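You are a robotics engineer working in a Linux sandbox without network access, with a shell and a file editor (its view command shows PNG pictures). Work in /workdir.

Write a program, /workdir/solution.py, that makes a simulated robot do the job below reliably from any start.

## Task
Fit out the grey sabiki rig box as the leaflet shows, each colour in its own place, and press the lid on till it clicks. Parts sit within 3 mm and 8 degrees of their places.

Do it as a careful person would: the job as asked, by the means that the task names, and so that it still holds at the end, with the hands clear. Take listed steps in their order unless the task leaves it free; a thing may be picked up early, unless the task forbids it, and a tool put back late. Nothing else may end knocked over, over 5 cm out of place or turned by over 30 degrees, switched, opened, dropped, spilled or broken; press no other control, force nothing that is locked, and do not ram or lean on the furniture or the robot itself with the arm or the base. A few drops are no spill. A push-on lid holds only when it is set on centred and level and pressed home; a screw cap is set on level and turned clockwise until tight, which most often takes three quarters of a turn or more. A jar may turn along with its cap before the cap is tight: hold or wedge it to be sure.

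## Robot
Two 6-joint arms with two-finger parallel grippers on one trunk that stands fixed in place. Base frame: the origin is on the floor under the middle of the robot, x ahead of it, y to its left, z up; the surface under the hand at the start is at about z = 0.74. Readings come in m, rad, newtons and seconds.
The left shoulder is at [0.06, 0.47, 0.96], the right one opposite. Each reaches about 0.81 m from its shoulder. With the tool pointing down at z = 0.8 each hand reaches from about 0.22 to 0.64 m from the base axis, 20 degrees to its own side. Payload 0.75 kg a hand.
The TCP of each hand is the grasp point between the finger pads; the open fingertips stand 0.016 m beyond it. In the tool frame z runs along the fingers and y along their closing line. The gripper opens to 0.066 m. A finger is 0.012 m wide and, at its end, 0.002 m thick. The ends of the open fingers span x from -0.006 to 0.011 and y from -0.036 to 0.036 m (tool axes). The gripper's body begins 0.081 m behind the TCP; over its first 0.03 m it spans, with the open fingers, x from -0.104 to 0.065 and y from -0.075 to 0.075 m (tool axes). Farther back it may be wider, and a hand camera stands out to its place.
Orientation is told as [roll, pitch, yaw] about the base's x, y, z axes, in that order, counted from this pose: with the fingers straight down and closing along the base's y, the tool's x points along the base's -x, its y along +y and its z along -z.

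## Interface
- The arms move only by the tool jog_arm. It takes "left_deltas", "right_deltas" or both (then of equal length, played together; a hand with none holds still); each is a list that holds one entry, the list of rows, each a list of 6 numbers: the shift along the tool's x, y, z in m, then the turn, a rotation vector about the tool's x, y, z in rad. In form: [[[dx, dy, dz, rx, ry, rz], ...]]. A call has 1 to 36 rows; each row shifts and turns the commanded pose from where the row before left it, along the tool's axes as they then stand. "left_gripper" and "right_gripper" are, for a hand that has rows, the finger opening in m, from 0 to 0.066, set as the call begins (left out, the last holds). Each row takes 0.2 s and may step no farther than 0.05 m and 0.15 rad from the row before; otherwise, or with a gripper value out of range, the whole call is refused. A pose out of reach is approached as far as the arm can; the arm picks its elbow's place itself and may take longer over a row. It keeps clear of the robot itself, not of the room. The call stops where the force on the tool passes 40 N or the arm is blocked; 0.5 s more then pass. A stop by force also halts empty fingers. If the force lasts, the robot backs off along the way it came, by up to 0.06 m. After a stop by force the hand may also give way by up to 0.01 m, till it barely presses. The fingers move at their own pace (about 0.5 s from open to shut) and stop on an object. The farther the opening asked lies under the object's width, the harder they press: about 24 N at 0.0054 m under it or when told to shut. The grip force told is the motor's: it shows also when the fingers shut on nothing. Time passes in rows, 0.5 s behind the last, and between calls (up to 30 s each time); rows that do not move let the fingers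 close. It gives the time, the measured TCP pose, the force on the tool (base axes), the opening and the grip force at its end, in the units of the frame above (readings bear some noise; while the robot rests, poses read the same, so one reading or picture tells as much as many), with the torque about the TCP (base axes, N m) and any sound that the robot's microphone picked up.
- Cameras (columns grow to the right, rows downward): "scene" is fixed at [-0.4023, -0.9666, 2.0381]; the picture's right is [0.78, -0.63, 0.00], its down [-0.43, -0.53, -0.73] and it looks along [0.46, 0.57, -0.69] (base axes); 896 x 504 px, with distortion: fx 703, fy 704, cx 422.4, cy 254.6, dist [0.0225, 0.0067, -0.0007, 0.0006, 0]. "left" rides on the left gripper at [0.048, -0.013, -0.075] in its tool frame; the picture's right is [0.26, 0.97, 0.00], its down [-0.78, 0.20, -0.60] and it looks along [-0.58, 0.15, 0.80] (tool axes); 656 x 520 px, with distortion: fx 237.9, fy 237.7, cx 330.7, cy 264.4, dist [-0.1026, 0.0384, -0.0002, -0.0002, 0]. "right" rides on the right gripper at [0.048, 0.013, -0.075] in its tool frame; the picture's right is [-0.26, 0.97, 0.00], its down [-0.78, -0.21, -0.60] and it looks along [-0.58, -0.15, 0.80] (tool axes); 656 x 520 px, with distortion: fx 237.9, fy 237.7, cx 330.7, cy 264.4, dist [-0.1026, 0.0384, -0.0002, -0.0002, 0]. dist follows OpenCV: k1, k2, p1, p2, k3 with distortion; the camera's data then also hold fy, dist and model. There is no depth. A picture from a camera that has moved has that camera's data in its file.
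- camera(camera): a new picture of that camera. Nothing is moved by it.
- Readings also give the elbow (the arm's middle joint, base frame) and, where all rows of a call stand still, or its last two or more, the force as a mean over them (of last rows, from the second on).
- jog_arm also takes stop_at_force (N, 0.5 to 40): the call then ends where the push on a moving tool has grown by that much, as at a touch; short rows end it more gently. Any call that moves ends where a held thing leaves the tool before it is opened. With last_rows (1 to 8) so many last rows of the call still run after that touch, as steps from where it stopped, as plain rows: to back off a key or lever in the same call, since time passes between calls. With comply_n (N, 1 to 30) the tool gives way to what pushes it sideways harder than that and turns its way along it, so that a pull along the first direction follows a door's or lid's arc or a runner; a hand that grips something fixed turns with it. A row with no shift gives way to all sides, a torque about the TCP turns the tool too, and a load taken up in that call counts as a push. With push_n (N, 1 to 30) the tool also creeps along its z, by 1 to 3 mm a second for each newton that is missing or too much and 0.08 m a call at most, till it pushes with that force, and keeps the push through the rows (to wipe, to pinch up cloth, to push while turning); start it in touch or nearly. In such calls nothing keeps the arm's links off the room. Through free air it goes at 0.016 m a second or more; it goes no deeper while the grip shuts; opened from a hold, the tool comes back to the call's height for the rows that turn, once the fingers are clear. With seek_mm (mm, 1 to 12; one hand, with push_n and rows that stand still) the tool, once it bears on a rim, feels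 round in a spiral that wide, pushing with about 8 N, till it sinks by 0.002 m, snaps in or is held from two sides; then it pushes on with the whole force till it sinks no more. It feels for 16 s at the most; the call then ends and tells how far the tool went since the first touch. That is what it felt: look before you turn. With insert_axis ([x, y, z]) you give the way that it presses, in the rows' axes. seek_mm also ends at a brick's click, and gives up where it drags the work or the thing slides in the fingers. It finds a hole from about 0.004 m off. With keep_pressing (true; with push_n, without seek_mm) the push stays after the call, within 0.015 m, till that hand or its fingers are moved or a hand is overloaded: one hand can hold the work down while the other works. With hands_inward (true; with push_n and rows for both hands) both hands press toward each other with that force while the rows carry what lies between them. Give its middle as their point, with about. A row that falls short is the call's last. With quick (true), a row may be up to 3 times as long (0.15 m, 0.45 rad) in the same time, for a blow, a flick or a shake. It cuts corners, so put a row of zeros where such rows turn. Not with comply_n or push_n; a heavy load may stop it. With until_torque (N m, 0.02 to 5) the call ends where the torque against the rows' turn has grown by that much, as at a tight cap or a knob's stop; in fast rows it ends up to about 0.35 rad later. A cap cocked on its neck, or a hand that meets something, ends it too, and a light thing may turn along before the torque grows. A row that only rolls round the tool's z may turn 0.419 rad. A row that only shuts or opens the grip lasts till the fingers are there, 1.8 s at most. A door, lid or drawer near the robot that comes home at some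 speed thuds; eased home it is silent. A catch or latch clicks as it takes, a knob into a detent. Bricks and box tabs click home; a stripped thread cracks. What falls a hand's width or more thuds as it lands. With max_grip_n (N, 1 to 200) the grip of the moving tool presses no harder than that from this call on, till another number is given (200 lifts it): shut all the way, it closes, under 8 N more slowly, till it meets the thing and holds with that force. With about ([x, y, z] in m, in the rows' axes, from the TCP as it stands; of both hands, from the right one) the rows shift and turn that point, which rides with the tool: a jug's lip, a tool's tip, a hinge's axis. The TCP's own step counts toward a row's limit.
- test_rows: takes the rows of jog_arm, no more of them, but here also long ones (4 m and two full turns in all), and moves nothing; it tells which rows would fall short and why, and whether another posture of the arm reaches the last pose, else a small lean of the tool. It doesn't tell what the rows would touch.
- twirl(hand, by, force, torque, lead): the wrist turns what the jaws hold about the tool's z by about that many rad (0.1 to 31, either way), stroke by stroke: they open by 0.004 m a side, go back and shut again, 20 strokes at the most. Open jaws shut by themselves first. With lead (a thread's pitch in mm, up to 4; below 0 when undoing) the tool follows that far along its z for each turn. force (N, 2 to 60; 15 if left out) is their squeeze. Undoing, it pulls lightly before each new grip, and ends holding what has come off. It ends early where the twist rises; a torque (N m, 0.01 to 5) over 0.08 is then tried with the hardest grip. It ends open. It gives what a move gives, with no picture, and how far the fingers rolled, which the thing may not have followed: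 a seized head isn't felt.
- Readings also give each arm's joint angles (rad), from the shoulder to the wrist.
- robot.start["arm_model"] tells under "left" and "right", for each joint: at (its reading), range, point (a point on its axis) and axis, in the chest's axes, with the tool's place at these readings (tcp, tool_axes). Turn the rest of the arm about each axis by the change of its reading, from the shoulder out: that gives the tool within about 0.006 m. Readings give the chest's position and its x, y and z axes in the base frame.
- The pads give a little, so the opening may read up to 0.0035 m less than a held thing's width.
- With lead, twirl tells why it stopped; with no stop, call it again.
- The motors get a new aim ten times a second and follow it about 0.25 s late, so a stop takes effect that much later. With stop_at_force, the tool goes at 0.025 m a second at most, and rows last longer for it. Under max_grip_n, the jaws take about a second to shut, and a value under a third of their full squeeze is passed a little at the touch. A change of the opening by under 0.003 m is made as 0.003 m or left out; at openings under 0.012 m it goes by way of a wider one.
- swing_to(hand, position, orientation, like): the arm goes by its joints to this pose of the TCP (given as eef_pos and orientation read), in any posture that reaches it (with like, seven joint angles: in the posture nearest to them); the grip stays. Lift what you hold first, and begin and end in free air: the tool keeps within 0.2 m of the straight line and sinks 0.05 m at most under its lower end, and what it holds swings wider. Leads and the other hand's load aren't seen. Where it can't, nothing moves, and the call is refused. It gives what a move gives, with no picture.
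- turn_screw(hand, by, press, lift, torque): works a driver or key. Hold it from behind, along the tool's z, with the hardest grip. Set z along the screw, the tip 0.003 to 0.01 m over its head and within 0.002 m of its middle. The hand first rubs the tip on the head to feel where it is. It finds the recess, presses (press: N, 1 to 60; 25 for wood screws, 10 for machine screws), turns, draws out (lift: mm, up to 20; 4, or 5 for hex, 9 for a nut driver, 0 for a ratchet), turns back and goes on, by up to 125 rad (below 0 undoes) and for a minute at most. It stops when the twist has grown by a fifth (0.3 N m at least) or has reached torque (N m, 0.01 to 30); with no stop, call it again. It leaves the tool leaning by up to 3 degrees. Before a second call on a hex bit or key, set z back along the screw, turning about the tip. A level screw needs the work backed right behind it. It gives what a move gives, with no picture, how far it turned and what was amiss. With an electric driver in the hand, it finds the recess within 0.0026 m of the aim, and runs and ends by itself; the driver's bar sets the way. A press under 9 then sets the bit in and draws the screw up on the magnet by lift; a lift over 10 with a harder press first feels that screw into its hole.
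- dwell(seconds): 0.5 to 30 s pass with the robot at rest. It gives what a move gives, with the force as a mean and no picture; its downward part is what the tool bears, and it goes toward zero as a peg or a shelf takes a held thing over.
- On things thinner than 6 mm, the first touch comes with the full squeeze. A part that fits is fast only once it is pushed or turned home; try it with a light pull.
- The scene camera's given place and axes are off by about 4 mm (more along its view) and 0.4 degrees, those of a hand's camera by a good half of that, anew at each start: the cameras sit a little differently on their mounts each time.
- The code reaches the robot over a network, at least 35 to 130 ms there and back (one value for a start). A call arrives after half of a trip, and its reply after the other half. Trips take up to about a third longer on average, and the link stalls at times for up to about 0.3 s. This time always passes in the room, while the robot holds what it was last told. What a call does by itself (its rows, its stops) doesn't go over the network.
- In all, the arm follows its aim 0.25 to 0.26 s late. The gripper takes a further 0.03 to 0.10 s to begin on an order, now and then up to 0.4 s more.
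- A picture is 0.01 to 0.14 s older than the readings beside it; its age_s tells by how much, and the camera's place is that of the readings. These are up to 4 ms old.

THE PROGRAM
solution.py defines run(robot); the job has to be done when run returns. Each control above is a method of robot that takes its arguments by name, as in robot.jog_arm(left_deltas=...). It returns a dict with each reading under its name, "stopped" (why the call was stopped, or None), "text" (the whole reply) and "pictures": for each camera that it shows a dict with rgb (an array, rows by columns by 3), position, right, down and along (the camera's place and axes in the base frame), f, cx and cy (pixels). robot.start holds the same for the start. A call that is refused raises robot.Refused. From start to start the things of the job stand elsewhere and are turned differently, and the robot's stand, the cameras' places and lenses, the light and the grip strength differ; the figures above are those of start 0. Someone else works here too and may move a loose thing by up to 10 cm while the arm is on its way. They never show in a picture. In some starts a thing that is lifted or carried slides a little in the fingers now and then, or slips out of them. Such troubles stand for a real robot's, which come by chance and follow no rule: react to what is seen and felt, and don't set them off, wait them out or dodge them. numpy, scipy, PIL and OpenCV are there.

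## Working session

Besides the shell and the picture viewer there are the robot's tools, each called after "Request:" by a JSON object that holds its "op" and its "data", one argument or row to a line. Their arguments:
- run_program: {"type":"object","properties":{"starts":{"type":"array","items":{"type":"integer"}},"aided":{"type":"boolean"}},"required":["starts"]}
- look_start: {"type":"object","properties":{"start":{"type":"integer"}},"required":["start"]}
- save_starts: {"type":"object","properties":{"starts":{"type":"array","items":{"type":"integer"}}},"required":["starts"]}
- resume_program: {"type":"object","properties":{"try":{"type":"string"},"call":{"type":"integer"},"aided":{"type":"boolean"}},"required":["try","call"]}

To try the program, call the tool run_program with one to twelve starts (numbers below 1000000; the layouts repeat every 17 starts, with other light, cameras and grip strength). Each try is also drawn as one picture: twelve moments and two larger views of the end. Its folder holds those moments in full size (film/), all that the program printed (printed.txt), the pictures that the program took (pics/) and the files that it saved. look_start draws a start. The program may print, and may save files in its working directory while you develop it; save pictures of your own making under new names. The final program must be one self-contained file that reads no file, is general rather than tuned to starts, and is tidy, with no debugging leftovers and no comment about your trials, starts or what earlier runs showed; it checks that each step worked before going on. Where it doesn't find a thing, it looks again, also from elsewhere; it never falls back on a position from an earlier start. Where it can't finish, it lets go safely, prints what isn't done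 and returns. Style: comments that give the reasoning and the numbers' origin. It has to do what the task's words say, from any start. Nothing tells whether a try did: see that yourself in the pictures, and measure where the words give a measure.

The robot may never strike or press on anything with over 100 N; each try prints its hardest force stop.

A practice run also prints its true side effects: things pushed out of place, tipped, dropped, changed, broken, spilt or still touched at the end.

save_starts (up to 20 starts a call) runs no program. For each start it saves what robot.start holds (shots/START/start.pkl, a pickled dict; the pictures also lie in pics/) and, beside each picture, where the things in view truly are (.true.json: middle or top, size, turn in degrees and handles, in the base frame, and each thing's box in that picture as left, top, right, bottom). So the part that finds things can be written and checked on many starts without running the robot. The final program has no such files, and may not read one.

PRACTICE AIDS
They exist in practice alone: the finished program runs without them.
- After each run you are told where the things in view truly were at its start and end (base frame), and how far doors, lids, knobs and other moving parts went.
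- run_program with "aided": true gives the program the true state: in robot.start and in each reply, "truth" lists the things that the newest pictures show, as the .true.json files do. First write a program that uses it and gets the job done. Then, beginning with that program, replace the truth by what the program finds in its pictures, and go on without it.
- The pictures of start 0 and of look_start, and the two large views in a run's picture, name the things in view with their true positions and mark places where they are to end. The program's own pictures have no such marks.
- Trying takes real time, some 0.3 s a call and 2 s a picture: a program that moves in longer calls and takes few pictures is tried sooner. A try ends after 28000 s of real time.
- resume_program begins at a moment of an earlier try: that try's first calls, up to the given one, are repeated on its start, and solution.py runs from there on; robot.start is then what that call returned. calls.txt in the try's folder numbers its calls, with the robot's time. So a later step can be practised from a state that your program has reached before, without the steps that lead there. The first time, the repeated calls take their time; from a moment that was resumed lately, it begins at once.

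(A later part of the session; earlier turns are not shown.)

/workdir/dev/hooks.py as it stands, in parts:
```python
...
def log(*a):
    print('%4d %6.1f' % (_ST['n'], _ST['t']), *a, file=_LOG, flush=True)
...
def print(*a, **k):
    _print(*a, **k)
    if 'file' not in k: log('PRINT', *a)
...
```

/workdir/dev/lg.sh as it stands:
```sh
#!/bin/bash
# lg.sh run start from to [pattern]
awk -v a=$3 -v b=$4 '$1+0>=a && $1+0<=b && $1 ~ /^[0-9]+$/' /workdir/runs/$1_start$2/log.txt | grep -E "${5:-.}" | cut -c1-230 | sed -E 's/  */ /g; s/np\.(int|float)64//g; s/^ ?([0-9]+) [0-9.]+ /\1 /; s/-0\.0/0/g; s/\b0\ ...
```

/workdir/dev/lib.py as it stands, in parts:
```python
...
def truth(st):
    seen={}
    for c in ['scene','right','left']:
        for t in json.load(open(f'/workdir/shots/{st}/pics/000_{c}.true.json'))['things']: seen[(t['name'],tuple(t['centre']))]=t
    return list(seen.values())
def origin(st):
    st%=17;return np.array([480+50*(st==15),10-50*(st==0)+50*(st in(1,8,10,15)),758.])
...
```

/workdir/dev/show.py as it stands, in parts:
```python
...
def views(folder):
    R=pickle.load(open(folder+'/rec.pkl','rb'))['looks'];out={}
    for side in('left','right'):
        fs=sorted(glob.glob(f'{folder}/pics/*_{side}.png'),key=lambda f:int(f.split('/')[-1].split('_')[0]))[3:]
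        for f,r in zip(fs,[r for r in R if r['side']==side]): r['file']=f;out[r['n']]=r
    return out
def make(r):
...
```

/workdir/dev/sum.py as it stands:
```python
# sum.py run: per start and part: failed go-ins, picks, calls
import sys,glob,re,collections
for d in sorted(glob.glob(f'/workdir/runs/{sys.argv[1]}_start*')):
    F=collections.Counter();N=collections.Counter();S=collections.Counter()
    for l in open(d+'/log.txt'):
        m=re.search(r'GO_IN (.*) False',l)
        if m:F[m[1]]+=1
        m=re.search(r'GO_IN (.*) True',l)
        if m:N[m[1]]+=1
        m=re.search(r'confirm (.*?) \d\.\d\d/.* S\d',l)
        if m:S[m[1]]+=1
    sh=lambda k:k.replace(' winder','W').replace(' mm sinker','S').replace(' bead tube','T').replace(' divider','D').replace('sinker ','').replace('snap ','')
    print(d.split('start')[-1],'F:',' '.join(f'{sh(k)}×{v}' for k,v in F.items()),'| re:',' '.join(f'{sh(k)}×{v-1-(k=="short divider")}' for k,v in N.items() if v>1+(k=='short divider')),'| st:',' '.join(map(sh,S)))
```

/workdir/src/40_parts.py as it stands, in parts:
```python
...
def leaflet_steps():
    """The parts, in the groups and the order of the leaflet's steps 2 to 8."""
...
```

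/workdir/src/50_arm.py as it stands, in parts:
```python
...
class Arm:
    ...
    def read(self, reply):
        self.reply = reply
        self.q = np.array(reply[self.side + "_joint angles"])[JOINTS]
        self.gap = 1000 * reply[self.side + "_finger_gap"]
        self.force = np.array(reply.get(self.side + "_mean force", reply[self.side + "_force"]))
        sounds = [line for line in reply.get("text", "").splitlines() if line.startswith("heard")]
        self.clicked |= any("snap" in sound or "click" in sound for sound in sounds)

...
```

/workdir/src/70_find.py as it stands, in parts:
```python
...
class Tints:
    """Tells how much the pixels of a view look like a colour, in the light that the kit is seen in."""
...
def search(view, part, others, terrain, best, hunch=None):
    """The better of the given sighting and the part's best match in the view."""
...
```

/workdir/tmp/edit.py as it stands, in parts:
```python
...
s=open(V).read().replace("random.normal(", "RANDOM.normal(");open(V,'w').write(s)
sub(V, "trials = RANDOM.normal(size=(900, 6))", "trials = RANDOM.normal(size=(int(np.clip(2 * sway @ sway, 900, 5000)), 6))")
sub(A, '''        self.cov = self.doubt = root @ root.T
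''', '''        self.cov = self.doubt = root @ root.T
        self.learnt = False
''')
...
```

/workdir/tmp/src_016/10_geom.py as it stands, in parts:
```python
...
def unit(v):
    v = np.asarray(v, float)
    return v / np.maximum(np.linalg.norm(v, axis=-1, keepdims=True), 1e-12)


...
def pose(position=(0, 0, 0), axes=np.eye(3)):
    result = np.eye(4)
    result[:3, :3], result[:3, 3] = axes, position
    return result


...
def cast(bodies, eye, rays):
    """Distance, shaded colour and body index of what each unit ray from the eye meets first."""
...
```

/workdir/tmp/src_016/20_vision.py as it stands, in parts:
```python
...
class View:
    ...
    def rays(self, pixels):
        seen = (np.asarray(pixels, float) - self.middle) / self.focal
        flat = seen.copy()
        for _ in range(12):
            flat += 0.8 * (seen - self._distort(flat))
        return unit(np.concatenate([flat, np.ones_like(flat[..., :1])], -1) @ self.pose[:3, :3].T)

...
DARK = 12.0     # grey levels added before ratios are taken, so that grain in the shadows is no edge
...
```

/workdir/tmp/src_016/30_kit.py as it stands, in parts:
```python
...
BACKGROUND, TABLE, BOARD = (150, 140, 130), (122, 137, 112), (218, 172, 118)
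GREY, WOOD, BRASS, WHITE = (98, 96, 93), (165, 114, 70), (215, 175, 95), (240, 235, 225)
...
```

```bash
cd /workdir && dev/lg.sh 017 148 131 165 | cut -c1-200; grep -a -B3 "PRINT.*reach" runs/017_start{136,150}/log.txt | sed -E 's/ +/ /g' | cut -c14-220
```

```text
131 move r at [-28.7 -70. 73.5] off (1.3 0.9 4.7 | 0.2 -0.3 0) lag [-1 45 2 0 8 -2] sag [-1 10 4 2 5 -3] F [0.2, -0.3, -1.9] gap 16.9
132 look r score 0.53 news (0.2 -0.1 -0.4 | -0.1 0 0.1) off (1.5 0.9 4.3 | 0.1 -0.3 0.1)
132 confirm short divider 0.91/73 0.81/72 0.79/53 0.74/53 0.93/69 moved (-0.6 -0.4 0 | 0 -0.6 -0.3) (2, 0.15)
132 == FIT short divider True (-0.6 -0.4 0 | 0 -0.6 -0.3)
132 pick snap carton ('right', 200, 26.5)
133 land r at [81.8 -66.6 86. ] off (-1.7 -1.2 -4.2 | -0.6 0.2 -0.1) lag [3 10 9 -9 4 4] sag [-1 10 4 2 5 -3] F [-2.7, -2.2, 1.2] gap 40.7
133 travel r [83. -65. 90.] z [0.12 0.49 -0.87] q [0.59 0.94 0.86 0.42 0.95 2.28]
134 look r score 0.63 news (1.2 0.7 -0.1 | 0 -0.1 0) off (-0.5 -0.6 -4.3 | -0.6 0.1 -0.1)
134 see snap carton True 0.44/76 0.44/76 moved (1.7 0.2 0 | 0 0 0.7) at [87.2 -56.7 24. ] (0.3, 0.1)
134 search again snap carton 1.11 [87.3 -56.7 24. ] z[-0. 0. 1.] x[0.23 0.97 0. ] (0.3, 0.1)
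135 move r at [84.9 -61.8 90.1] off (-4.5 -13.7 41.9 | 0.3 -0.3 147.7) lag [0 0 0 0 0 0] sag [0 10 8 -1 3 -1] F [3.7, 3.9, -1.3] gap 40.7
135 PRINT snap carton: the pose is out of reach
135 pick snap carton ('right', 86, 28.4)
136 move r at [86.3 -61. 180.8] off (1.4 0.8 30.8 | 1.9 -2.4 -0.3) lag [0 -4 26 0 -13 1] sag [0 10 8 -1 3 -1] F [1.3, -0.1, -1.3] gap 40.7
138 land r at [84.5 -55.7 93.7] off (0.8 0.2 -0.1 | 0.4 0.1 0.2) lag [-6 8 6 9 -2 -6] sag [0 10 8 -1 3 -1] F [-1.2, -1.3, 1.0] gap 40.7
138 travel r [84. -56. 94.] z [0.59 -0.14 -0.79] q [0.86 1.07 0.64 -0.6 1.15 1.31]
139 look r score 0.72 news (0.6 -0.4 -0.8 | -0.1 0.2 -0.2) off (1.3 -0.2 -0.9 | 0.3 0.4 0)
139 see snap carton True 0.79/140 moved (-0.2 0.2 -0.2 | -0.1 -0.2 -0.1) at [87.1 -56.5 23.8] (0.3, 0.1)
140 move r at [82. -55.3 49.7] off (-1.5 0.3 -1.6 | -0.1 0.3 0.3) lag [-3 9 7 10 2 -10] sag [-2 11 7 2 2 -3] F [-1.9, -2.7, 1.7] gap 40.7
141 fingers r 0 -> 28.4 N 7.4 {'max_grip_n': 8}
142 look r score 0.69 news (0.7 0 0 | 0 0.1 -0.2) off (-0.9 -0.5 -4.5 | -0.3 0.5 0)
142 see snap carton True 0.55/113 moved (3.2 -3.0 0.1 | 0.6 3.1 -5.9) at [90.4 -59.5 24. ] (1, 0.1)
142 berth (array([-136., -321., 24.]), np.False_)
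142 berth (array([-136., -321., 24.]), np.False_)
144 land r at [-127.7 -330.8 64.2] off (3.5 -1.5 2.3 | -0.2 -0.6 0.1) lag [-2 5 -7 -9 7 3] sag [-2 11 7 2 2 -3] F [0.9, 0.5, 0.4] gap 28.4
144 travel r [-131. -329. 62.] z [-0.32 0.56 -0.76] q [0.1 0.4 2.09 0.72 1.08 -2.43]
145 look r score 0.82 news (0.2 0.2 0 | 0 0 0.1) off (3.7 -1.2 2.3 | -0.2 -0.6 0.2)
145 load 0.17 0.88/112 from grip (-0.7 -0.2 -2.2 | 0.1 -2.5 0.2) at [-131.6 -323. 43.9]
146 move r at [-131.3 -328.2 44.2] off (0.9 -0.3 0 | -0.1 -0.4 0.2) lag [-4 7 -3 -7 2 -2] sag [-3 8 4 -1 2 -2] F [0.9, -0.4, 0.6] gap 28.4
146 passes (0 0 -0.5 | 0 0 0) True part off (1.1 -0.4 -0.5 | -0.1 -0.4 0.2)
146 GO_IN snap carton True height 0 relay
147 fingers r 42.4 -> 42.5 N 0 {}
148 move r at [-129.5 -329.2 82.3] off (2.2 -1.0 1.4 | -0.4 -0.2 0.2) lag [-3 31 2 -8 2 4] sag [-3 8 4 -1 2 -2] F [0.4, 0.7, -2.1] gap 42.5
148 pick snap carton ('right', 193, 26.5)
149 land r at [-131.4 -319.9 93.1] off (1.3 -0.8 1.4 | 0.1 -0.1 0.3) lag [-9 5 -5 4 8 -16] sag [-3 8 4 -1 2 -2] F [0.6, 0, 1.4] gap 42.5
149 travel r [-133. -319. 92.] z [0. 0. -1.] q [0.51 0.13 2.15 0.02 0.83 0.02]
150 look r score 0.92 news (0.6 0.5 0.2 | 0.1 0 0.1) off (1.9 -0.3 1.6 | 0.2 -0.2 0.4)
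150 see snap carton True 0.53/114 0.54/114 moved (1.7 -1.9 0 | 0.2 -0.1 0.2) at [-134.3 -322.9 24. ] (0.3, 0.1)
151 land r at [-130.3 -320.5 69.1] off (0.8 0.5 0.4 | -0.1 0 0.2) lag [-1 9 -8 -5 9 -5] sag [-4 7 3 0 3 -6] F [0.8, -0.4, 1.2] gap 42.5
152 look r score 0.93 news (0.1 0.2 0.1 | 0 0 0.1) off (0.9 0.6 0.4 | -0.1 0 0.3)
152 see snap carton True 0.56/122 0.56/122 moved (0.1 0 0 | 0.1 -0.1 0.1) at [-134.2 -322.8 24. ] (0.3, 0.1)
153 move r at [-131.4 -321. 51.6] off (-0.4 0 0.1 | 0.3 0.1 -0.3) lag [-4 6 -3 5 6 -9] sag [-4 8 1 -1 4 -7] F [0.6, 0.7, 1.1] gap 42.5
154 fingers r 0 -> 26.3 N 6.0 {'max_grip_n': 8}
155 look r score 0.93 news (0.4 -0.3 0.1 | 0 0 0) off (0.3 -1.1 0 | 0.1 -0.1 -0.2)
155 see snap carton True 0.51/101 moved (0.3 -0.5 -0.1 | 0 -0.4 0.1) at [-133.9 -323.3 23.9] (1, 0.1)
155 berth (array([-31.5, -90.5, 28. ]), np.True_)
156 land r at [-28.1 -89.6 95.1] off (-1.1 -0.1 -2.7 | -0.3 0 -0.1) lag [-3 10 -1 -2 5 -5] sag [-4 8 1 -1 4 -7] F [-0.5, -0.1, 0.9] gap 26.3
156 travel r [-27. -89. 98.] z [-0. -0. -1.] q [0.79 0.81 1. 0.01 1.31 0.83]
157 look r score 0.54 news (0 0.3 1.1 | 0.1 -0.1 0.1) off (-1.1 0.2 -1.5 | -0.2 -0.1 0)
157 load 0.17 0.61/99 0.62/100 0.61/100 0.62/100 0.61/100 0.62/100 0.62/100 from grip (-0.8 -0.2 1.3 | 0.2 1.0 -0.2) at [-30.9 -89.6 67.3]
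158 move r at [-29.4 -88.9 74.6] off (-1.1 0.6 2.1 | 0.1 0 -0.2) lag [-3 3 -1 2 7 -3] sag [-3 8 3 -3 3 -6] F [-0.5, -1.5, 5.3] gap 26.3
158 passes (0.8 1.0 15.5 | 0 0 0) True part off (-0.3 1.6 17.6 | 0.1 0 -0.2)
159 move r at [-24.2 -89.7 70.7] off (5.5 0.8 6.8 | 0.8 -1.1 -0.2) lag [-5 -2 -7 -3 -3 -2] sag [-3 8 3 -3 3 -6] F [4.0, 3.5, 7.9] gap 26.3
160 move r at [-24. -89.9 67.5] off (5.7 0.6 6.0 | 1.0 -0.7 -0.6) lag [-13 2 -11 -3 1 -7] sag [-3 8 3 -3 3 -6] F [5.8, 3.1, 7.9] gap 26.6
160 passes (-0.6 0 7.0 | 0 0 0) True part off (5.5 1.1 10.5 | 1.0 -0.7 -0.6)
161 move r at [-22.7 -91. 65. ] off (7.0 -0.5 8.5 | 0.8 -1.2 -0.3) lag [-13 -5 -7 -5 -2 -4] sag [-3 8 3 -3 3 -6] F [3.9, 2.4, 7.2] gap 26.3
162 move r at [-24. -91.5 60.8] off (5.7 -1.0 6.9 | 0.8 -0.6 -0.6) lag [-15 -2 -7 -3 3 -9] sag [-3 8 3 -3 3 -6] F [2.4, -0.1, 8.0] gap 26.6
162 passes (-0.6 0 -0.5 | 0 0 0) True part off (5.4 -0.6 3.9 | 0.8 -0.6 -0.6)
162 GO_IN snap carton True height 0 final
163 fingers r 40.5 -> 40.3 N 0.1 {}
164 move r at [-32.3 -89.3 85.6] off (-0.6 0.9 2.9 | 0.4 0 -0.1) lag [-3 40 12 2 -2 -6] sag [-3 8 3 -3 3 -6] F [0.2, 0.3, -1.8] gap 40.3
165 look r score 0.50 ** news (0.1 0 -0.5 | 0 0 0.1) off (-0.5 0.9 2.3 | 0.4 0 0)
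165 confirm snap carton 0.55/101 0.57/104 0.46/106 0.47/141 0.59/102 moved (0.9 0.6 0 | 0.4 1.8 -0.2) (2, 0.15)
165 == FIT snap carton True (0.9 0.6 0 | 0.4 1.8 -0.2)
165 pick pink bead tube ('right', 3550, 22.2)
t136/log.txt- 362 902.5 see lid True 0.76/402 moved (0.1 0.1 0.2 | 0.1 -0.8 0.1) at [ -24.8 -254.7 22.9] (0.3, 0.1)
t136/log.txt- 362 902.5 search again lid 0.96 [ -24.7 -254.9 23.1] z[-0.01 -0. 1. ] x[ 1. -0. 0.01] (0.3, 0.1)
t136/log.txt- 363 909.5 move r at [ -25.3 -255.2 95.5] off (-0.3 6.3 30.8 | -0.1 -0.4 -68.1) lag [0 0 0 0 0 0] sag [ -8 7 1 12 0 -16] F [2.5, 0.9, -0.9] gap 27.9
t136/log.txt: 363 909.5 PRINT lid: the pose is out of reach

t150/log.txt- 146 352.5 see snap carton True 0.66/116 0.66/116 moved (-0.1 -0.3 0.0 | 0.2 0.1 -0.9) at [-139.2 -97.3 24. ] (0.3, 0.1)
t150/log.txt- 146 352.5 search again snap carton 1.38 [-139.2 -97.3 24. ] z[ 0. -0. 1.] x[ 1. 0.07 -0. ] (0.3, 0.1)
t150/log.txt- 147 362.2 move r at [-139.9 -96.6 85.3] off (-1.0 4.5 33.8 | 0.7 -0.6 -41.9) lag [0 0 0 0 0 0] sag [-1 6 8 1 0 1] F [2.8, 2.2, -1.3] gap 41.9
t150/log.txt: 147 362.2 PRINT snap carton: the pose is out of reach
```

```bash
cd /workdir && python3 dev/show.py 017 148 145,150,155,157,165,319 1.4 130,40,480,330
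```

```text
(no output)
```

View /workdir/tmp/a.png

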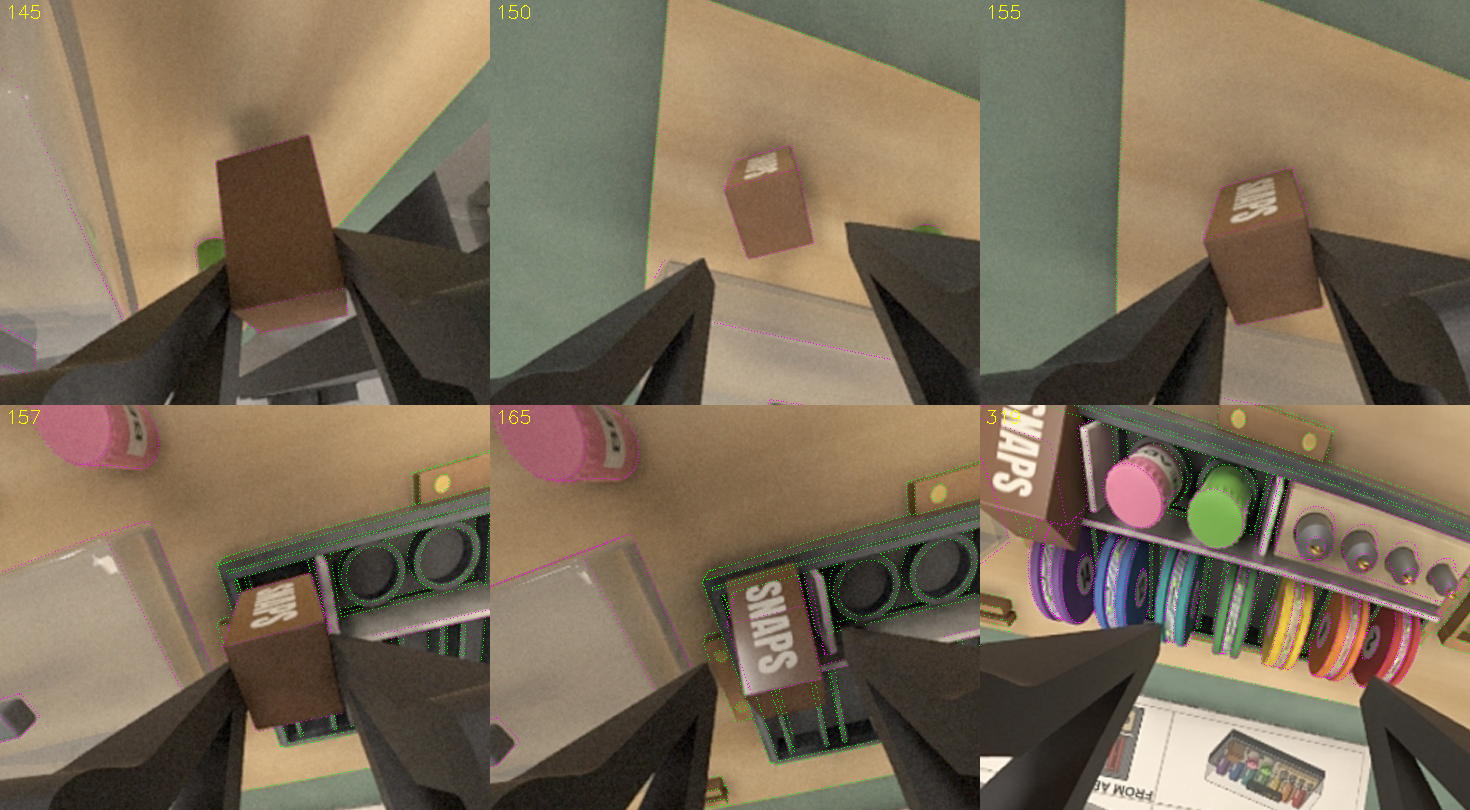

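```bash
cd /workdir && python3 dev/sum.py 017 | cut -c1-250; cat > tmp/st.py <<'E'
import glob,re,numpy as np,collections
np.set_printoptions(precision=1,suppress=True,linewidth=200)
D=collections.defaultdict(list);C=collections.defaultdict(list)
for f in sorted(glob.glob('/workdir/runs/01[67]_*/log.txt')):
    L=open(f,errors='ignore').read().split('\n')
    for i,l in enumerate(L):
        m=re.search(r'GO_IN (.*) True.*final',l)
        if m and 'passes' in L[i-1]:
            k=m.group(1).split()[-1] if 'divider' not in l else m.group(1)
            D[k].append(list(map(float,re.search(r'part off \((\S+) (\S+) (\S+)',L[i-1]).groups())))
        m=re.search(r'confirm (.*?) (\d\.\d\d)/(\d+)',l)
        if m: C[m.group(1).split()[-1] if 'divider' not in l else m.group(1)].append(float(m.group(2)))
        m=re.search(r'see (.*) (True|False).*moved \((\S+) (\S+)',l)
        if m and (m.group(2)=='False' or np.hypot(float(m.group(3)),float(m.group(4)))>9): print(f[14:26],re.sub(' +',' ',l)[:110])
for k,v in D.items():
    v=np.array(v);s=np.sort(np.hypot(v[:,0],v[:,1]));print(k,len(v),'mean',v.mean(0),'sd',v.std(0),'side top',s[-4:],'z top',np.sort(v[:,2])[-3:],'confirm low',np.sort(C[k])[:4]*100,'med',np.median(C[k]))
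E
python3 tmp/st.py
```

```text
136 F:  | re: 16S×1 carton×1 purpleW×1 blueW×1 tealW×1 | st: 10S greenT
137 F:  | re:  | st: 
139 F:  | re:  | st: 
140 F:  | re: pinkT×1 purpleW×1 blueW×1 | st: 10S
141 F: longD×1 | re: purpleW×1 | st: 
143 F: 10S×1 | re: purpleW×1 blueW×1 | st: tealW
144 F: lid×1 | re:  | st: 
146 F:  | re:  | st: 
148 F:  | re: carton×1 purpleW×1 blueW×1 | st: lid
150 F:  | re: purpleW×1 blueW×1 | st: 
151 F:  | re:  | st: 
152 F: longD×1 greenT×1 | re: purpleW×1 blueW×1 | st: 12S
016_start111  317 645.7 see snap carton False 0.18/116 0.19/116 moved (0.0 0.0 0.0 | 0.0 0.0 0.0) at [-93.7 -40.4 24. ] (0.
016_start119  395 977.8 see 12 mm sinker True 0.33/92 0.59/80 moved (9.6 -6.8 0.1 | -0.4 4.0 -2.1) at [ 12. 108.9 30.1] (4,
016_start133  832 2150.3 see pink bead tube False 0.13/123 0.13/121 moved (0.0 0.0 0.0 | 0.0 0.0 0.0) at [-157.8 -204.6 23.
016_start133  914 2368.8 see pink bead tube False 0.12/124 0.17/117 moved (0.0 0.0 0.0 | 0.0 0.0 0.0) at [-157. -204.3 23.2
016_start133  956 2482.0 see pink bead tube False 0.13/124 0.17/118 moved (0.0 0.0 0.0 | 0.0 0.0 0.0) at [-157.2 -203.7 23.
016_start133  978 2542.7 see pink bead tube False 0.12/124 0.15/117 moved (0.0 0.0 0.0 | 0.0 0.0 0.0) at [-157.3 -204.2 23.
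016_start133 1040 2709.3 see pink bead tube False 0.15/123 0.16/121 moved (0.0 0.0 0.0 | 0.0 0.0 0.0) at [-157.1 -203.7 23.
016_start133 1082 2822.5 see pink bead tube False 0.15/120 0.16/121 moved (0.0 0.0 0.0 | 0.0 0.0 0.0) at [-156.7 -203.3 23.
017_start148  182 444.8 see green bead tube False 0.27/102 moved (0.0 0.0 0.0 | 0.0 0.0 0.0) at [-126.9 -234.1 23.2] (0.3, 
017_start151  73 186.2 see 14 mm sinker True 0.33/55 0.50/47 moved (-14.1 10.6 -0.2 | -3.2 4.3 5.5) at [ 2.8 40.5 27.2] (4,
017_start152  196 480.2 see green bead tube False 0.91/8 moved (0.0 0.0 0.0 | 0.0 0.0 0.0) at [-125.1 71.7 11.1] (0.3, 0.1)
rack 24 mean [-0.9 -0.1  1.5] sd [0.5 0.5 1. ] side top [1.6 1.6 1.6 2. ] z top [3.2 3.3 4.7] confirm low [74. 76. 78. 80.] med 0.835
sinker 91 mean [0.5 0.  0.4] sd [0.6 0.5 0.6] side top [1.7 1.8 2.  2. ] z top [2.1 2.1 2.7] confirm low [38. 39. 39. 41.] med 0.58
long divider 22 mean [0.6 0.4 1. ] sd [0.7 0.8 1.5] side top [1.6 1.9 2.  2.7] z top [3.4 4.3 4.5] confirm low [88. 89. 90. 90.] med 0.93
short divider 49 mean [-0.3 -0.1  1.3] sd [0.8 0.6 1.9] side top [1.6 1.8 1.8 2. ] z top [5.1 5.3 8.4] confirm low [78. 80. 81. 81.] med 0.9
carton 24 mean [-0.1  0.4  0.1] sd [1.4 0.6 1.4] side top [1.6 1.7 1.9 5.4] z top [1.6 3.9 4.1] confirm low [38. 55. 56. 58.] med 0.615
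tube 45 mean [0.3 0.1 0.1] sd [0.7 0.7 0.7] side top [1.8 1.9 1.9 2.5] z top [1.3 1.6 1.7] confirm low [48. 55. 55. 58.] med 0.715
winder 172 mean [-0.1 -0.   0.1] sd [1.  0.5 0.9] side top [2.4 2.7 2.8 2.9] z top [3.3 4.4 4.6] confirm low [61. 61. 62. 62.] med 0.71
lid 20 mean [0.5 0.1 0.3] sd [0.6 0.6 0.6] side top [1.4 1.6 1.6 2. ] z top [0.9 1.4 1.4] confirm low [53. 60. 61. 61.] med 0.655
```

```bash
cd /workdir && dev/lg.sh 017 148 180 190 "see|search|pick|PRINT"; echo; dev/lg.sh 017 152 150 245 "see|search|pick|PRINT|berth|GO_IN|load|passes|fingers" | cut -c1-170
```

```text
182 see green bead tube False 0.27/102 moved (0 0 0 | 0 0 0) at [-126.9 -234.1 23.2] (0.3, 0.1)
189 pick purple winder ('left', 363, 15.0)

150 see snap carton True 0.65/112 moved (-0.9 -1.1 -0.1 | 0.2 -0.4 0.5) at [-124.6 -232.9 23.8] (1, 0.1)
150 berth (array([-31.5, -90.5, 28. ]), np.True_)
151 PRINT snap carton: it slipped out of the fingers
155 search snap carton 1.20 [-108.6 -228.7 24. ] z[0. 0. 1.] x[-0.86 0.51 -0. ] (0.3, 0.1)
155 pick snap carton ('right', 193, 26.5)
157 see snap carton True 0.54/149 0.53/149 moved (0.3 0.3 0 | 0.1 -0.1 -0.8) at [-108.4 -228.4 24. ] (0.3, 0.1)
157 search again snap carton 1.10 [-108.4 -228.4 24. ] z[0. 0. 1.] x[-0.86 0.52 -0. ] (0.3, 0.1)
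159 fingers r 0 -> 26.2 N 7.1 {'max_grip_n': 8}
160 see snap carton True 0.58/117 moved (0.7 0 0 | 0 -0.1 -1.1) at [-107.6 -228.4 24. ] (1, 0.1)
160 berth (array([-31.5, -90.5, 28. ]), np.True_)
162 load 0.17 0.63/114 0.63/114 0.63/114 0.64/114 0.63/114 0.63/114 0.63/114 from grip (-0.4 0 0.4 | 0.5 -0.1 0.4) at [-29.9 -90.3 68.7]
163 passes (0.8 1.0 15.5 | 0 0 0) True part off (0.3 1.1 13.7 | 0.1 0.4 0)
164 passes (-0.6 0 7.0 | 0 0 0) True part off (-0.1 -0.1 6.6 | 0 0 0)
165 passes (-0.6 0 -0.5 | 0 0 0) True part off (-0.6 0.8 -0.1 | 0.3 -0.2 0)
165 GO_IN snap carton True height 0 final
166 fingers r 40.5 -> 40.3 N 0.1 {}
168 pick pink bead tube ('right', 3550, 22.2)
170 see pink bead tube True 0.53/121 0.54/122 moved (0.2 0 0 | 0.1 0.1 -0.7) at [-121.5 -118.1 23.2] (0.3, 0.1)
170 search again pink bead tube 1.47 [-121.5 -118.1 23.2] z[-0. -0. 1.] x[1. 08 0. ] (0.3, 0.1)
172 fingers r 0 -> 20.8 N 12.9 {'max_grip_n': 15}
173 see pink bead tube True 0.43/102 moved (0.4 -0.3 0 | -0.1 0.8 -1.1) at [-121.2 -118.4 23.2] (1, 0.1)
173 berth (array([-31.5, -49. , 27.2]), np.True_)
175 load 0.17 0.65/100 from grip (-0.1 -0.2 0.2 | -0.3 1.0 0.2) at [-31.4 -49.9 55. ]
176 passes (0 0 6.0 | 0 0 0) True part off (-0.4 -0.3 2.8 | -0.5 0.2 -0.1)
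177 passes (0 0 -0.5 | 0 0 0) True part off (0.1 1.5 -0.7 | 0.3 -0.2 0)
177 GO_IN pink bead tube True height 0 final
178 fingers r 36.2 -> 35.8 N 0.1 {}
180 pick green bead tube ('right', 548, 21.0)
182 see green bead tube True 0.54/147 0.54/147 moved (-0.9 -0.8 0 | 0 0.1 1.3) at [134.4 -154.8 -6.6] (0.3, 0.1)
182 search again green bead tube 1.43 [134.3 -154.8 -6.6] z[0.99 0.17 -0. ] x[-0.17 0.99 -0. ] (0.3, 0.1)
184 fingers r 0 -> 20.8 N 12.8 {'max_grip_n': 15}
185 see green bead tube True 0.42/121 moved (0 -1.2 0 | 0 0 -0.8) at [134.4 -156. -6.6] (1, 0.1)
185 berth None
185 PRINT green bead tube: it does not go in as it is held
187 fingers r 35.0 -> 34.6 N 0 {}
190 search green bead tube 1.34 [-125.2 71.5 11.3] z[0.99 0.17 0. ] x[-0.17 0.99 0. ] (0.3, 0.1)
190 pick green bead tube ('left', 83, 22.2)
193 see green bead tube True 0.51/148 0.51/148 moved (0.2 0.2 -0.1 | 0 0.2 0.1) at [-125. 71.7 11.3] (0.3, 0.1)
193 search again green bead tube 1.33 [-125.1 71.7 11.1] z[0.99 0.17 01] x[-0.17 0.99 0. ] (0.3, 0.1)
195 fingers l 0 -> 21.1 N 12.8 {'max_grip_n': 15}
196 see green bead tube False 0.91/8 moved (0 0 0 | 0 0 0) at [-125.1 71.7 11.1] (0.3, 0.1)
196 berth (array([-31.5, -16. , 27.2]), np.True_)
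199 load 0.17 0.76/73 from grip (-0.4 -0.2 1.0 | 0.9 -0.6 1.1) at [-28.6 -15.9 56.7]
201 passes (0 0 6.0 | 0 0 0) False part off (5.9 -2.7 11.5 | -0.1 -1.4 0.3)
202 GO_IN green bead tube False height 0 final
204 load 0.08 0.72/79 0.74/76 0.75/79 0.75/58 0.64/79 0.74/55 0.46/57 0.75/79 0.72/69 0.75/76 from grip (-0.9 0.1 -0.8 | 0.3 -5.2 0.5) at [-33.1 -15.5 40.3]
206 load 0.08 0.75/79 from grip (-1.0 0.1 -0.5 | 0.3 -4.9 0.5) at [-29.3 -18. 42.7]
208 passes (0 0 6.0 | 0 0 0) True part off (-0.1 -0.5 1.0 | 0.3 0 -0.2)
209 passes (0 0 -0.5 | 0 0 0) True part off (1.8 -0.1 -0.5 | 0.3 -0.3 0)
209 GO_IN green bead tube True height 0 final
210 fingers l 29.2 -> 28.8 N 0 {}
212 pick purple winder ('left', 363, 15.0)
215 see purple winder True 0.68/325 0.68/325 moved (0.6 0.2 0 | 0.5 0.1 0.2) at [-14.4 253.2 26.2] (2, 0.15)
217 fingers l 0 -> 13.8 N 33.2 {'max_grip_n': 200}
218 see purple winder True 0.70/269 moved (-0.2 0 -0.1 | -1.1 -0.1 -0.2) at [-14.6 253.2 26.1] (2, 0.15)
218 berth (array([19.5, 0. , 30.5]), np.False_)
221 load 0.17 0.63/271 from grip (-0.2 -0.4 -0.1 | 1.1 -0.3 0) at [18.8 1.1 58.9]
222 passes (0 0 11.5 | 0 0 0) True part off (1.0 0.5 10.8 | 0 -0.2 0)
223 passes (0 0 -0.5 | 0 0 0) True part off (1.0 -0.5 0 | 0.2 -0.4 0.1)
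223 GO_IN purple winder True height 0 relay
224 fingers l 29.0 -> 28.8 N 0 {}
225 pick purple winder ('right', 267, 15.0)
230 see purple winder True 0.68/303 0.68/300 moved (2.6 -0.1 0 | 0.6 -0.1 0.2) at [22.1 -0.1 30.5] (2, 0.15)
232 see purple winder True 0.75/321 moved (0 -0.4 -0.1 | -1.1 0 -0.2) at [22.1 -0.5 30.5] (2, 0.15)
234 fingers r 0 -> 13.8 N 32.9 {'max_grip_n': 200}
235 see purple winder True 0.68/297 moved (-1.5 1.0 0.1 | 0.4 0.2 0.1) at [20.5 0.4 30.5] (2, 0.15)
235 berth (array([19.5, -90. , 30.5]), np.True_)
238 load 0.17 0.68/293 from grip (-0.4 0 -1.1 | 0.1 0.2 -0.3) at [19. -90.8 62.8]
239 passes (0 0 11.5 | 0 0 0) True part off (-0.1 0.4 10.7 | 0.3 0.1 -0.2)
240 passes (0 0 -0.5 | 0 0 0) True part off (-0.7 0.2 -1.2 | -0.2 0 0.2)
240 GO_IN purple winder True height 0 final
241 fingers r 29.0 -> 28.8 N 0.1 {}
243 pick blue winder ('left', 458, 15.0)
```

```bash
cd /workdir && cat > tmp/mv.py <<'E'
exec(open('/workdir/dev/lib.py').read())
import re
N={'sinker rack':'sinker rack','snap carton':'snap carton','pink bead tube':'pink bead tube','green bead tube':'green bead tube'}
for f in sorted(glob.glob('/workdir/runs/01[3567]_*/log.txt')):
    st=int(f.split('start')[1].split('/')[0]);T={t['name']:np.array(t['centre'])*1000-origin(st) for t in truth(st%17)};T['lid']=np.array([-25,-255,23]);s=open(f,errors='ignore').read();out=[]
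    for n in list(N)+['lid']:
        m=re.search(r'see %s True.* at \[\s*(\S+)\s+(\S+)'%n,s)
        if m and n in T and np.linalg.norm(T[n][:2]-np.array(m.groups(),float))>6: out.append((n,T[n][:2].round(),m.groups()))
    if out: print(f[14:26],out)
E
python3 tmp/mv.py; cat dev/e5.py; cat dev/e2.py
```

```text
013_start116 [('lid', array([ -25, -255]), ('-124.8', '-279.'))]
016_start114 [('snap carton', array([ 87., -57.]), ('77.6', '-54.2'))]
016_start133 [('lid', array([ -25, -255]), ('-124.7', '-279.'))]
017_start150 [('lid', array([ -25, -255]), ('-124.9', '-279.1'))]
def experiment(robot):
    b=Bench(robot);b.get_ready();b.survey()
    p=[p for p in b.parts if p.name=='long divider'][0];berth=p.berth
    for i in range(4):
        fit(b,p)
        if i<3:
            p.berth=p.homes[0];fit(b,p);p.berth=berth
    b.park()
PLAN={0:['snap carton','lid'],3:['green bead tube','lid'],4:['pink bead tube','lid'],16:['green bead tube','lid'],14:['purple winder','lid'],8:['long divider','lid'],
      9:['short divider','lid'],10:['sinker rack','16 mm sinker','14 mm sinker'],11:['red winder','yellow winder','lid'],12:['snap carton','pink bead tube','lid'],13:['lid'],15:['teal winder','lid']}
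def experiment(robot):
    b=Bench(robot);b.get_ready();b.survey()
    for p in b.parts:
        if p.name in PLAN.get(_ST['start'],[]): fit(b,p)
    if in_place(b.parts[-1]): log('PRESSED',press_home(b,b.parts[-1]))
    b.park()
```

```bash
cd /workdir && sed -n 80,196p src/10_geom.py; cat > tmp/col.py <<'E'
import sys;sys.argv=sys.argv[:1]
exec(open('/workdir/dev/show.py').read())
import collections
warm=np.log(np.array(BOARD)+DARK);warm=unit(warm-warm.mean());other=np.cross(warm,unit([1,1,1]));D=collections.defaultdict(list)
for st in (136,139,140,143,148,151):
    V=views(f'/workdir/runs/017_start{st}')
    for n in list(V)[4::9]:
        v=make(V[n]);P=[p for p in v.parts if p.pose is not None];t=Tints(v,v.fix+P)
        px=np.stack(np.meshgrid(np.arange(0,656,3),np.arange(0,520,3)),-1);_,c,o=cast(P+v.fix+v.hand,v.eye,v.rays(px.reshape(-1,2)));o=o.reshape(px.shape[:2]);c=c.reshape(o.shape+(3,))
        L=t.logs[::3,::3]
        for i,p in enumerate(P+v.fix[:1]):
            for name,col in ([(p.name.split()[-1] if 'tube' not in p.name and 'winder' not in p.name else p.name[:6]+p.name[-4:],p.colour)] if i<len(P) else [('board',BOARD),('table',TABLE),('grey',GREY),('wood',WOOD)]):
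                m=cv2.erode(((o==i)&(unit(c)@unit(col)>.9995)).astype(np.uint8),np.ones((3,3)))>0
                r=L[m]-np.log(np.minimum(t.gain*col,255)+DARK)
                if m.sum()>5: D[name+('' if i>=len(P) else ' in' if abs(p.pose[0,3])<50 and abs(p.pose[1,3])<110 else ' out')].append(np.c_[r.mean(1),r@warm,r@other][np.random.choice(len(r),40)])
for k,v in sorted(D.items()):
    v=np.vstack(v);print('%-18s'%k,*[np.percentile(v[:,i],[5,50,95]) for i in range(3)])
E
python3 tmp/col.py
```

```text
    return root @ root.T


# ------------------------------------------------------------------ shapes

class Solid:
    """A convex solid lofted through rings of corners, with points strewn along its edges.

    The light comes from above: 'shade' is the share of a level face's brightness that an upright one shows.
    """

    SPACING = 1.5

    def __init__(self, rings, colour, smooth=False, drawn=True, shade=0.65):
        v = np.array(rings, float)
        k, n = v.shape[:2]
        w = np.roll(v, -1, 1)
        sides = np.cross(w[1:] - v[:-1], v[1:] - w[:-1]).reshape(-1, 3)
        caps = np.cross(v[[0, -1]], w[[0, -1]]).sum(1)
        normals = unit(np.vstack([sides, caps]))
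        on_face = np.vstack([((v[1:] + w[1:] + v[:-1] + w[:-1]) / 4).reshape(-1, 3), v[[0, -1]].mean(1)])
        self.corners = v.reshape(-1, 3)
        self.centre = self.corners.mean(0)
        self.radius = np.linalg.norm(self.corners - self.centre, axis=1).max()
        self.normals = normals * np.sign(((on_face - self.centre) * normals).sum(1))[:, None]
        self.offsets = (self.normals * on_face).sum(1)
        self.colour, self.drawn, self.shade = np.array(colour, float), drawn, shade

        side = np.arange((k - 1) * n).reshape(k - 1, n)
        layers = np.vstack([np.full(n, side.size), side, np.full(n, side.size + 1)])
        start = np.vstack([v.reshape(-1, 3), v[:-1].reshape(-1, 3)])
        run = np.vstack([w.reshape(-1, 3), v[1:].reshape(-1, 3)]) - start
        faces = np.array([np.r_[layers[:-1].ravel(), side.ravel()],
                          np.r_[layers[1:].ravel(), np.roll(side, 1, 1).ravel()]])
        # The facets of a round solid meet in edges that show only as its outline; just its two ends have a rim.
        sharp = np.full(len(run), not smooth)
        sharp[:n] = sharp[(k - 1) * n:k * n] = True
        length = np.linalg.norm(run, axis=1)
        count = np.where(length < 0.3, 0, np.ceil(length / self.SPACING)).astype(int)
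        edge = np.repeat(np.arange(len(run)), count)
        share = (np.arange(len(edge)) - np.repeat(np.cumsum(count) - count, count) + 0.5) / count[edge]
        self.edge_points = start[edge] + share[:, None] * run[edge]
        self.edge_runs = run[edge] / count[edge, None]
        self.edge_normals = self.normals[faces[:, edge]]
        self.edge_sharp = sharp[edge]


def block(xs, ys, zs, colour, **options):
    ring = [(xs[0], ys[0]), (xs[1], ys[0]), (xs[1], ys[1]), (xs[0], ys[1])]
    return Solid([[(x, y, z) for x, y in ring] for z in zs], colour, **options)


def lathe(profile, colour, at=(0, 0), facets=32, **options):
    """A solid of revolution about z; the profile is a list of (radius, z)."""
    angles = np.arange(facets) * 2 * np.pi / facets
    grow = 2 / (1 + np.cos(np.pi / facets))      # the facets straddle the true circle
    return Solid([np.c_[at[0] + r * grow * np.cos(angles), at[1] + r * grow * np.sin(angles), np.full(facets, z)]
                  for r, z in profile], colour, smooth=True, **options)


def spot(radius, at, z, colour):
    """A round mark on a level face: a screw head, or the mouth of a hole."""
    return lathe([(radius, z - 1), (radius, z + 0.05)], colour, at, facets=24)


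class Shape:
    """A rigid group of solids."""

    def __init__(self, solids):
        self.solids = solids
        drawn = [s for s in solids if s.drawn]
        self.points = np.vstack([s.edge_points for s in drawn])
        self.runs = np.vstack([s.edge_runs for s in drawn])
        self.normals = np.concatenate([s.edge_normals for s in drawn], 1)
        self.sharp = np.concatenate([s.edge_sharp for s in drawn])
        self.lots = np.arange(len(self.points)) * 0.618034 % 1     # evenly spread, for thinning out
        self.centres = np.array([s.centre for s in solids])
        self.radii = np.array([s.radius for s in solids])
        self.corners = np.vstack([s.corners for s in solids])
        self.radius = np.linalg.norm(self.corners, axis=1).max()


class Body:
    """A shape at a pose."""

    loose = False

    def __init__(self, shape, where=np.eye(4)):
        self.shape, self.pose = shape, where


def cast(bodies, eye, rays):
    """Distance, shaded colour and body index of what each unit ray from the eye meets first."""
    depth = np.full(len(rays), np.inf)
    colour = np.tile(np.array(BACKGROUND, float), (len(rays), 1))
    owner = np.full(len(rays), -1)
    for index, body in enumerate(bodies):
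        shape, origin, local = body.shape, carry(inverse(body.pose), eye), rays @ body.pose[:3, :3]
        toward = shape.centres - origin
        ahead = toward @ local.T
        near = (ahead ** 2 >= ((toward ** 2).sum(1) - shape.radii ** 2)[:, None]) & (ahead > -shape.radii[:, None])
        for solid, candidates in zip(shape.solids, near):
            rows = np.flatnonzero(candidates)
            if not len(rows):
                continue
            slope = solid.normals @ local[rows].T
            reach = (solid.offsets - solid.normals @ origin)[:, None] / np.where(slope == 0, 1e-12, slope)
            entries = np.where(slope < 0, reach, -np.inf)
            entry = entries.max(0)
            hit = (entry > 0) & (entry < np.where(slope < 0, np.inf, reach).min(0)) & (entry < depth[rows])
            rows = rows[hit]
            up = solid.normals[entries[:, hit].argmax(0)] @ body.pose[2, :3]
            depth[rows], owner[rows] = entry[hit], index
            colour[rows] = solid.colour * (solid.shade + (1 - solid.shade) * up.clip(-0.2, 1))[:, None]
    return depth, colour, owner


blue wnder in      [-0.98 -0.63  0.18] [0.26 0.36 0.49] [0.07 0.1  0.15]
blue wnder out     [-0.83 -0.44  0.15] [0.23 0.42 0.58] [0.07 0.12 0.18]
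board              [-0.3   0.01  0.17] [-0.05 -0.    0.04] [-0.01  0.    0.02]
carton in          [-0.84 -0.21  0.51] [-0.31 -0.03  0.09] [-0.1  -0.03  0.  ]
carton out         [-0.9  -0.    0.98] [-0.4  -0.02  0.06] [-0.12 -0.04 -0.02]
divider in         [-1.55 -0.92 -0.06] [0.05 0.1  0.23] [-0.02  0.01  0.05]
divider out        [-0.88 -0.52 -0.08] [0.11 0.21 0.29] [0.01 0.02 0.03]
green nder in      [-0.88 -0.54  0.21] [0.15 0.21 0.49] [0.17 0.23 0.32]
green nder out     [-0.82 -0.4   0.03] [0.15 0.19 0.45] [0.18 0.24 0.37]
green tube in      [-0.94 -0.22  0.29] [-0.25 -0.06  0.02] [0.03 0.08 0.37]
green tube out     [-0.69 -0.28  0.2 ] [-0.25  0.01  0.1 ] [0.03 0.1  0.51]
grey               [-1.33 -0.49  0.08] [-0.05  0.    0.09] [-0.02  0.    0.03]
lid in             [-0.67  0.17  0.26] [-0.02  0.02  0.04] [-0.03 -0.01 -0.  ]
lid out            [-0.4   0.12  0.48] [-0.04  0.01  0.16] [-0.03 -0.01 -0.  ]
orangender in      [-1.1  -0.59  0.04] [-0.26 -0.11  0.01] [0.   0.03 0.12]
orangender out     [-0.8  -0.47  0.01] [-0.25 -0.08  0.03] [-0.01  0.04  0.07]
pink btube in      [-1.01 -0.16  0.22] [-0.08  0.01  0.11] [-0.31 -0.01  0.04]
pink btube out     [-0.58 -0.17  0.22] [-0.05  0.06  0.2 ] [-0.32  0.    0.04]
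purplender in      [-1.15 -0.74 -0.04] [0.1  0.14 0.2 ] [-0.23 -0.15 -0.09]
purplender out     [-1.12 -0.59  0.04] [0.12 0.17 0.25] [-0.25 -0.14 -0.09]
rack in            [-1.21 -0.19  0.15] [-0.04  0.01  0.05] [-0.01  0.01  0.02]
rack out           [-0.12  0.07  0.14] [-0.01  0.    0.02] [-0.    0.01  0.01]
red winder in      [-0.92 -0.07  0.09] [-0.25 -0.09 -0.01] [-0.19 -0.09 -0.04]
red winder out     [-0.79 -0.37  0.02] [-0.25 -0.1   0.04] [-0.21 -0.11 -0.03]
sinker in          [-0.59 -0.21  0.2 ] [-0.01  0.08  0.4 ] [-0.05 -0.01  0.  ]
sinker out         [-0.58 -0.29  0.04] [0.05 0.24 0.49] [-0.06  0.    0.02]
table              [-0.23 -0.02  0.2 ] [-0.05 -0.02  0.02] [-0.01  0.01  0.03]
teal wnder in      [-0.91 -0.53  0.42] [0.38 0.5  0.65] [0.24 0.31 0.37]
teal wnder out     [-0.55 -0.38  0.13] [0.42 0.5  0.63] [0.26 0.33 0.41]
wood               [-0.88 -0.16  0.22] [-0.08 -0.    0.12] [-0.02  0.01  0.03]
yellownder in      [-1.06 -0.15  0.16] [-0.14  0.03  0.2 ] [0.01 0.07 0.22]
yellownder out     [-0.98 -0.44  0.09] [-0.18  0.02  0.17] [0.01 0.07 0.15]
```

```bash
cd /workdir && cat >> tmp/col.py <<'E'
print()
cols={}
for p in [p for g in leaflet_steps() for p in g]:
    k=p.name.split()[-1] if 'tube' not in p.name and 'winder' not in p.name else p.name[:6]+p.name[-4:]
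    v=np.vstack(D[k+' in']+D[k+' out']);m=np.median(v,0)
    print(p.name,p.colour,(np.exp(np.log(p.colour+DARK)+m[1]*warm+m[2]*other)-DARK).round())
E
python3 tmp/col.py | tail -19
```

```text
sinker rack [230. 194. 141.] [232. 193. 141.]
16 mm sinker [105.  98.  95.] [112. 100.  87.]
14 mm sinker [105.  98.  95.] [112. 100.  87.]
12 mm sinker [105.  98.  95.] [112. 100.  87.]
10 mm sinker [105.  98.  95.] [112. 100.  87.]
long divider [240. 235. 225.] [270. 236. 199.]
short divider [240. 235. 225.] [270. 236. 199.]
short divider [240. 235. 225.] [270. 236. 199.]
snap carton [135.  85.  60.] [130.  87.  60.]
pink bead tube [240. 130. 155.] [246. 131. 151.]
green bead tube [130. 205.  70.] [132. 189.  75.]
purple winder [115.  65. 160.] [118.  76. 135.]
blue winder [ 40.  85. 165.] [ 58.  81. 125.]
teal winder [ 25. 130. 130.] [ 48. 104.  96.]
green winder [ 50. 135.  65.] [ 67. 112.  59.]
yellow winder [225. 190.  45.] [236. 180.  45.]
orange winder [235. 115.  40.] [226. 110.  44.]
red winder [190.  45.  40.] [169.  49.  42.]
lid [95. 90. 88.] [95. 91. 87.]
```

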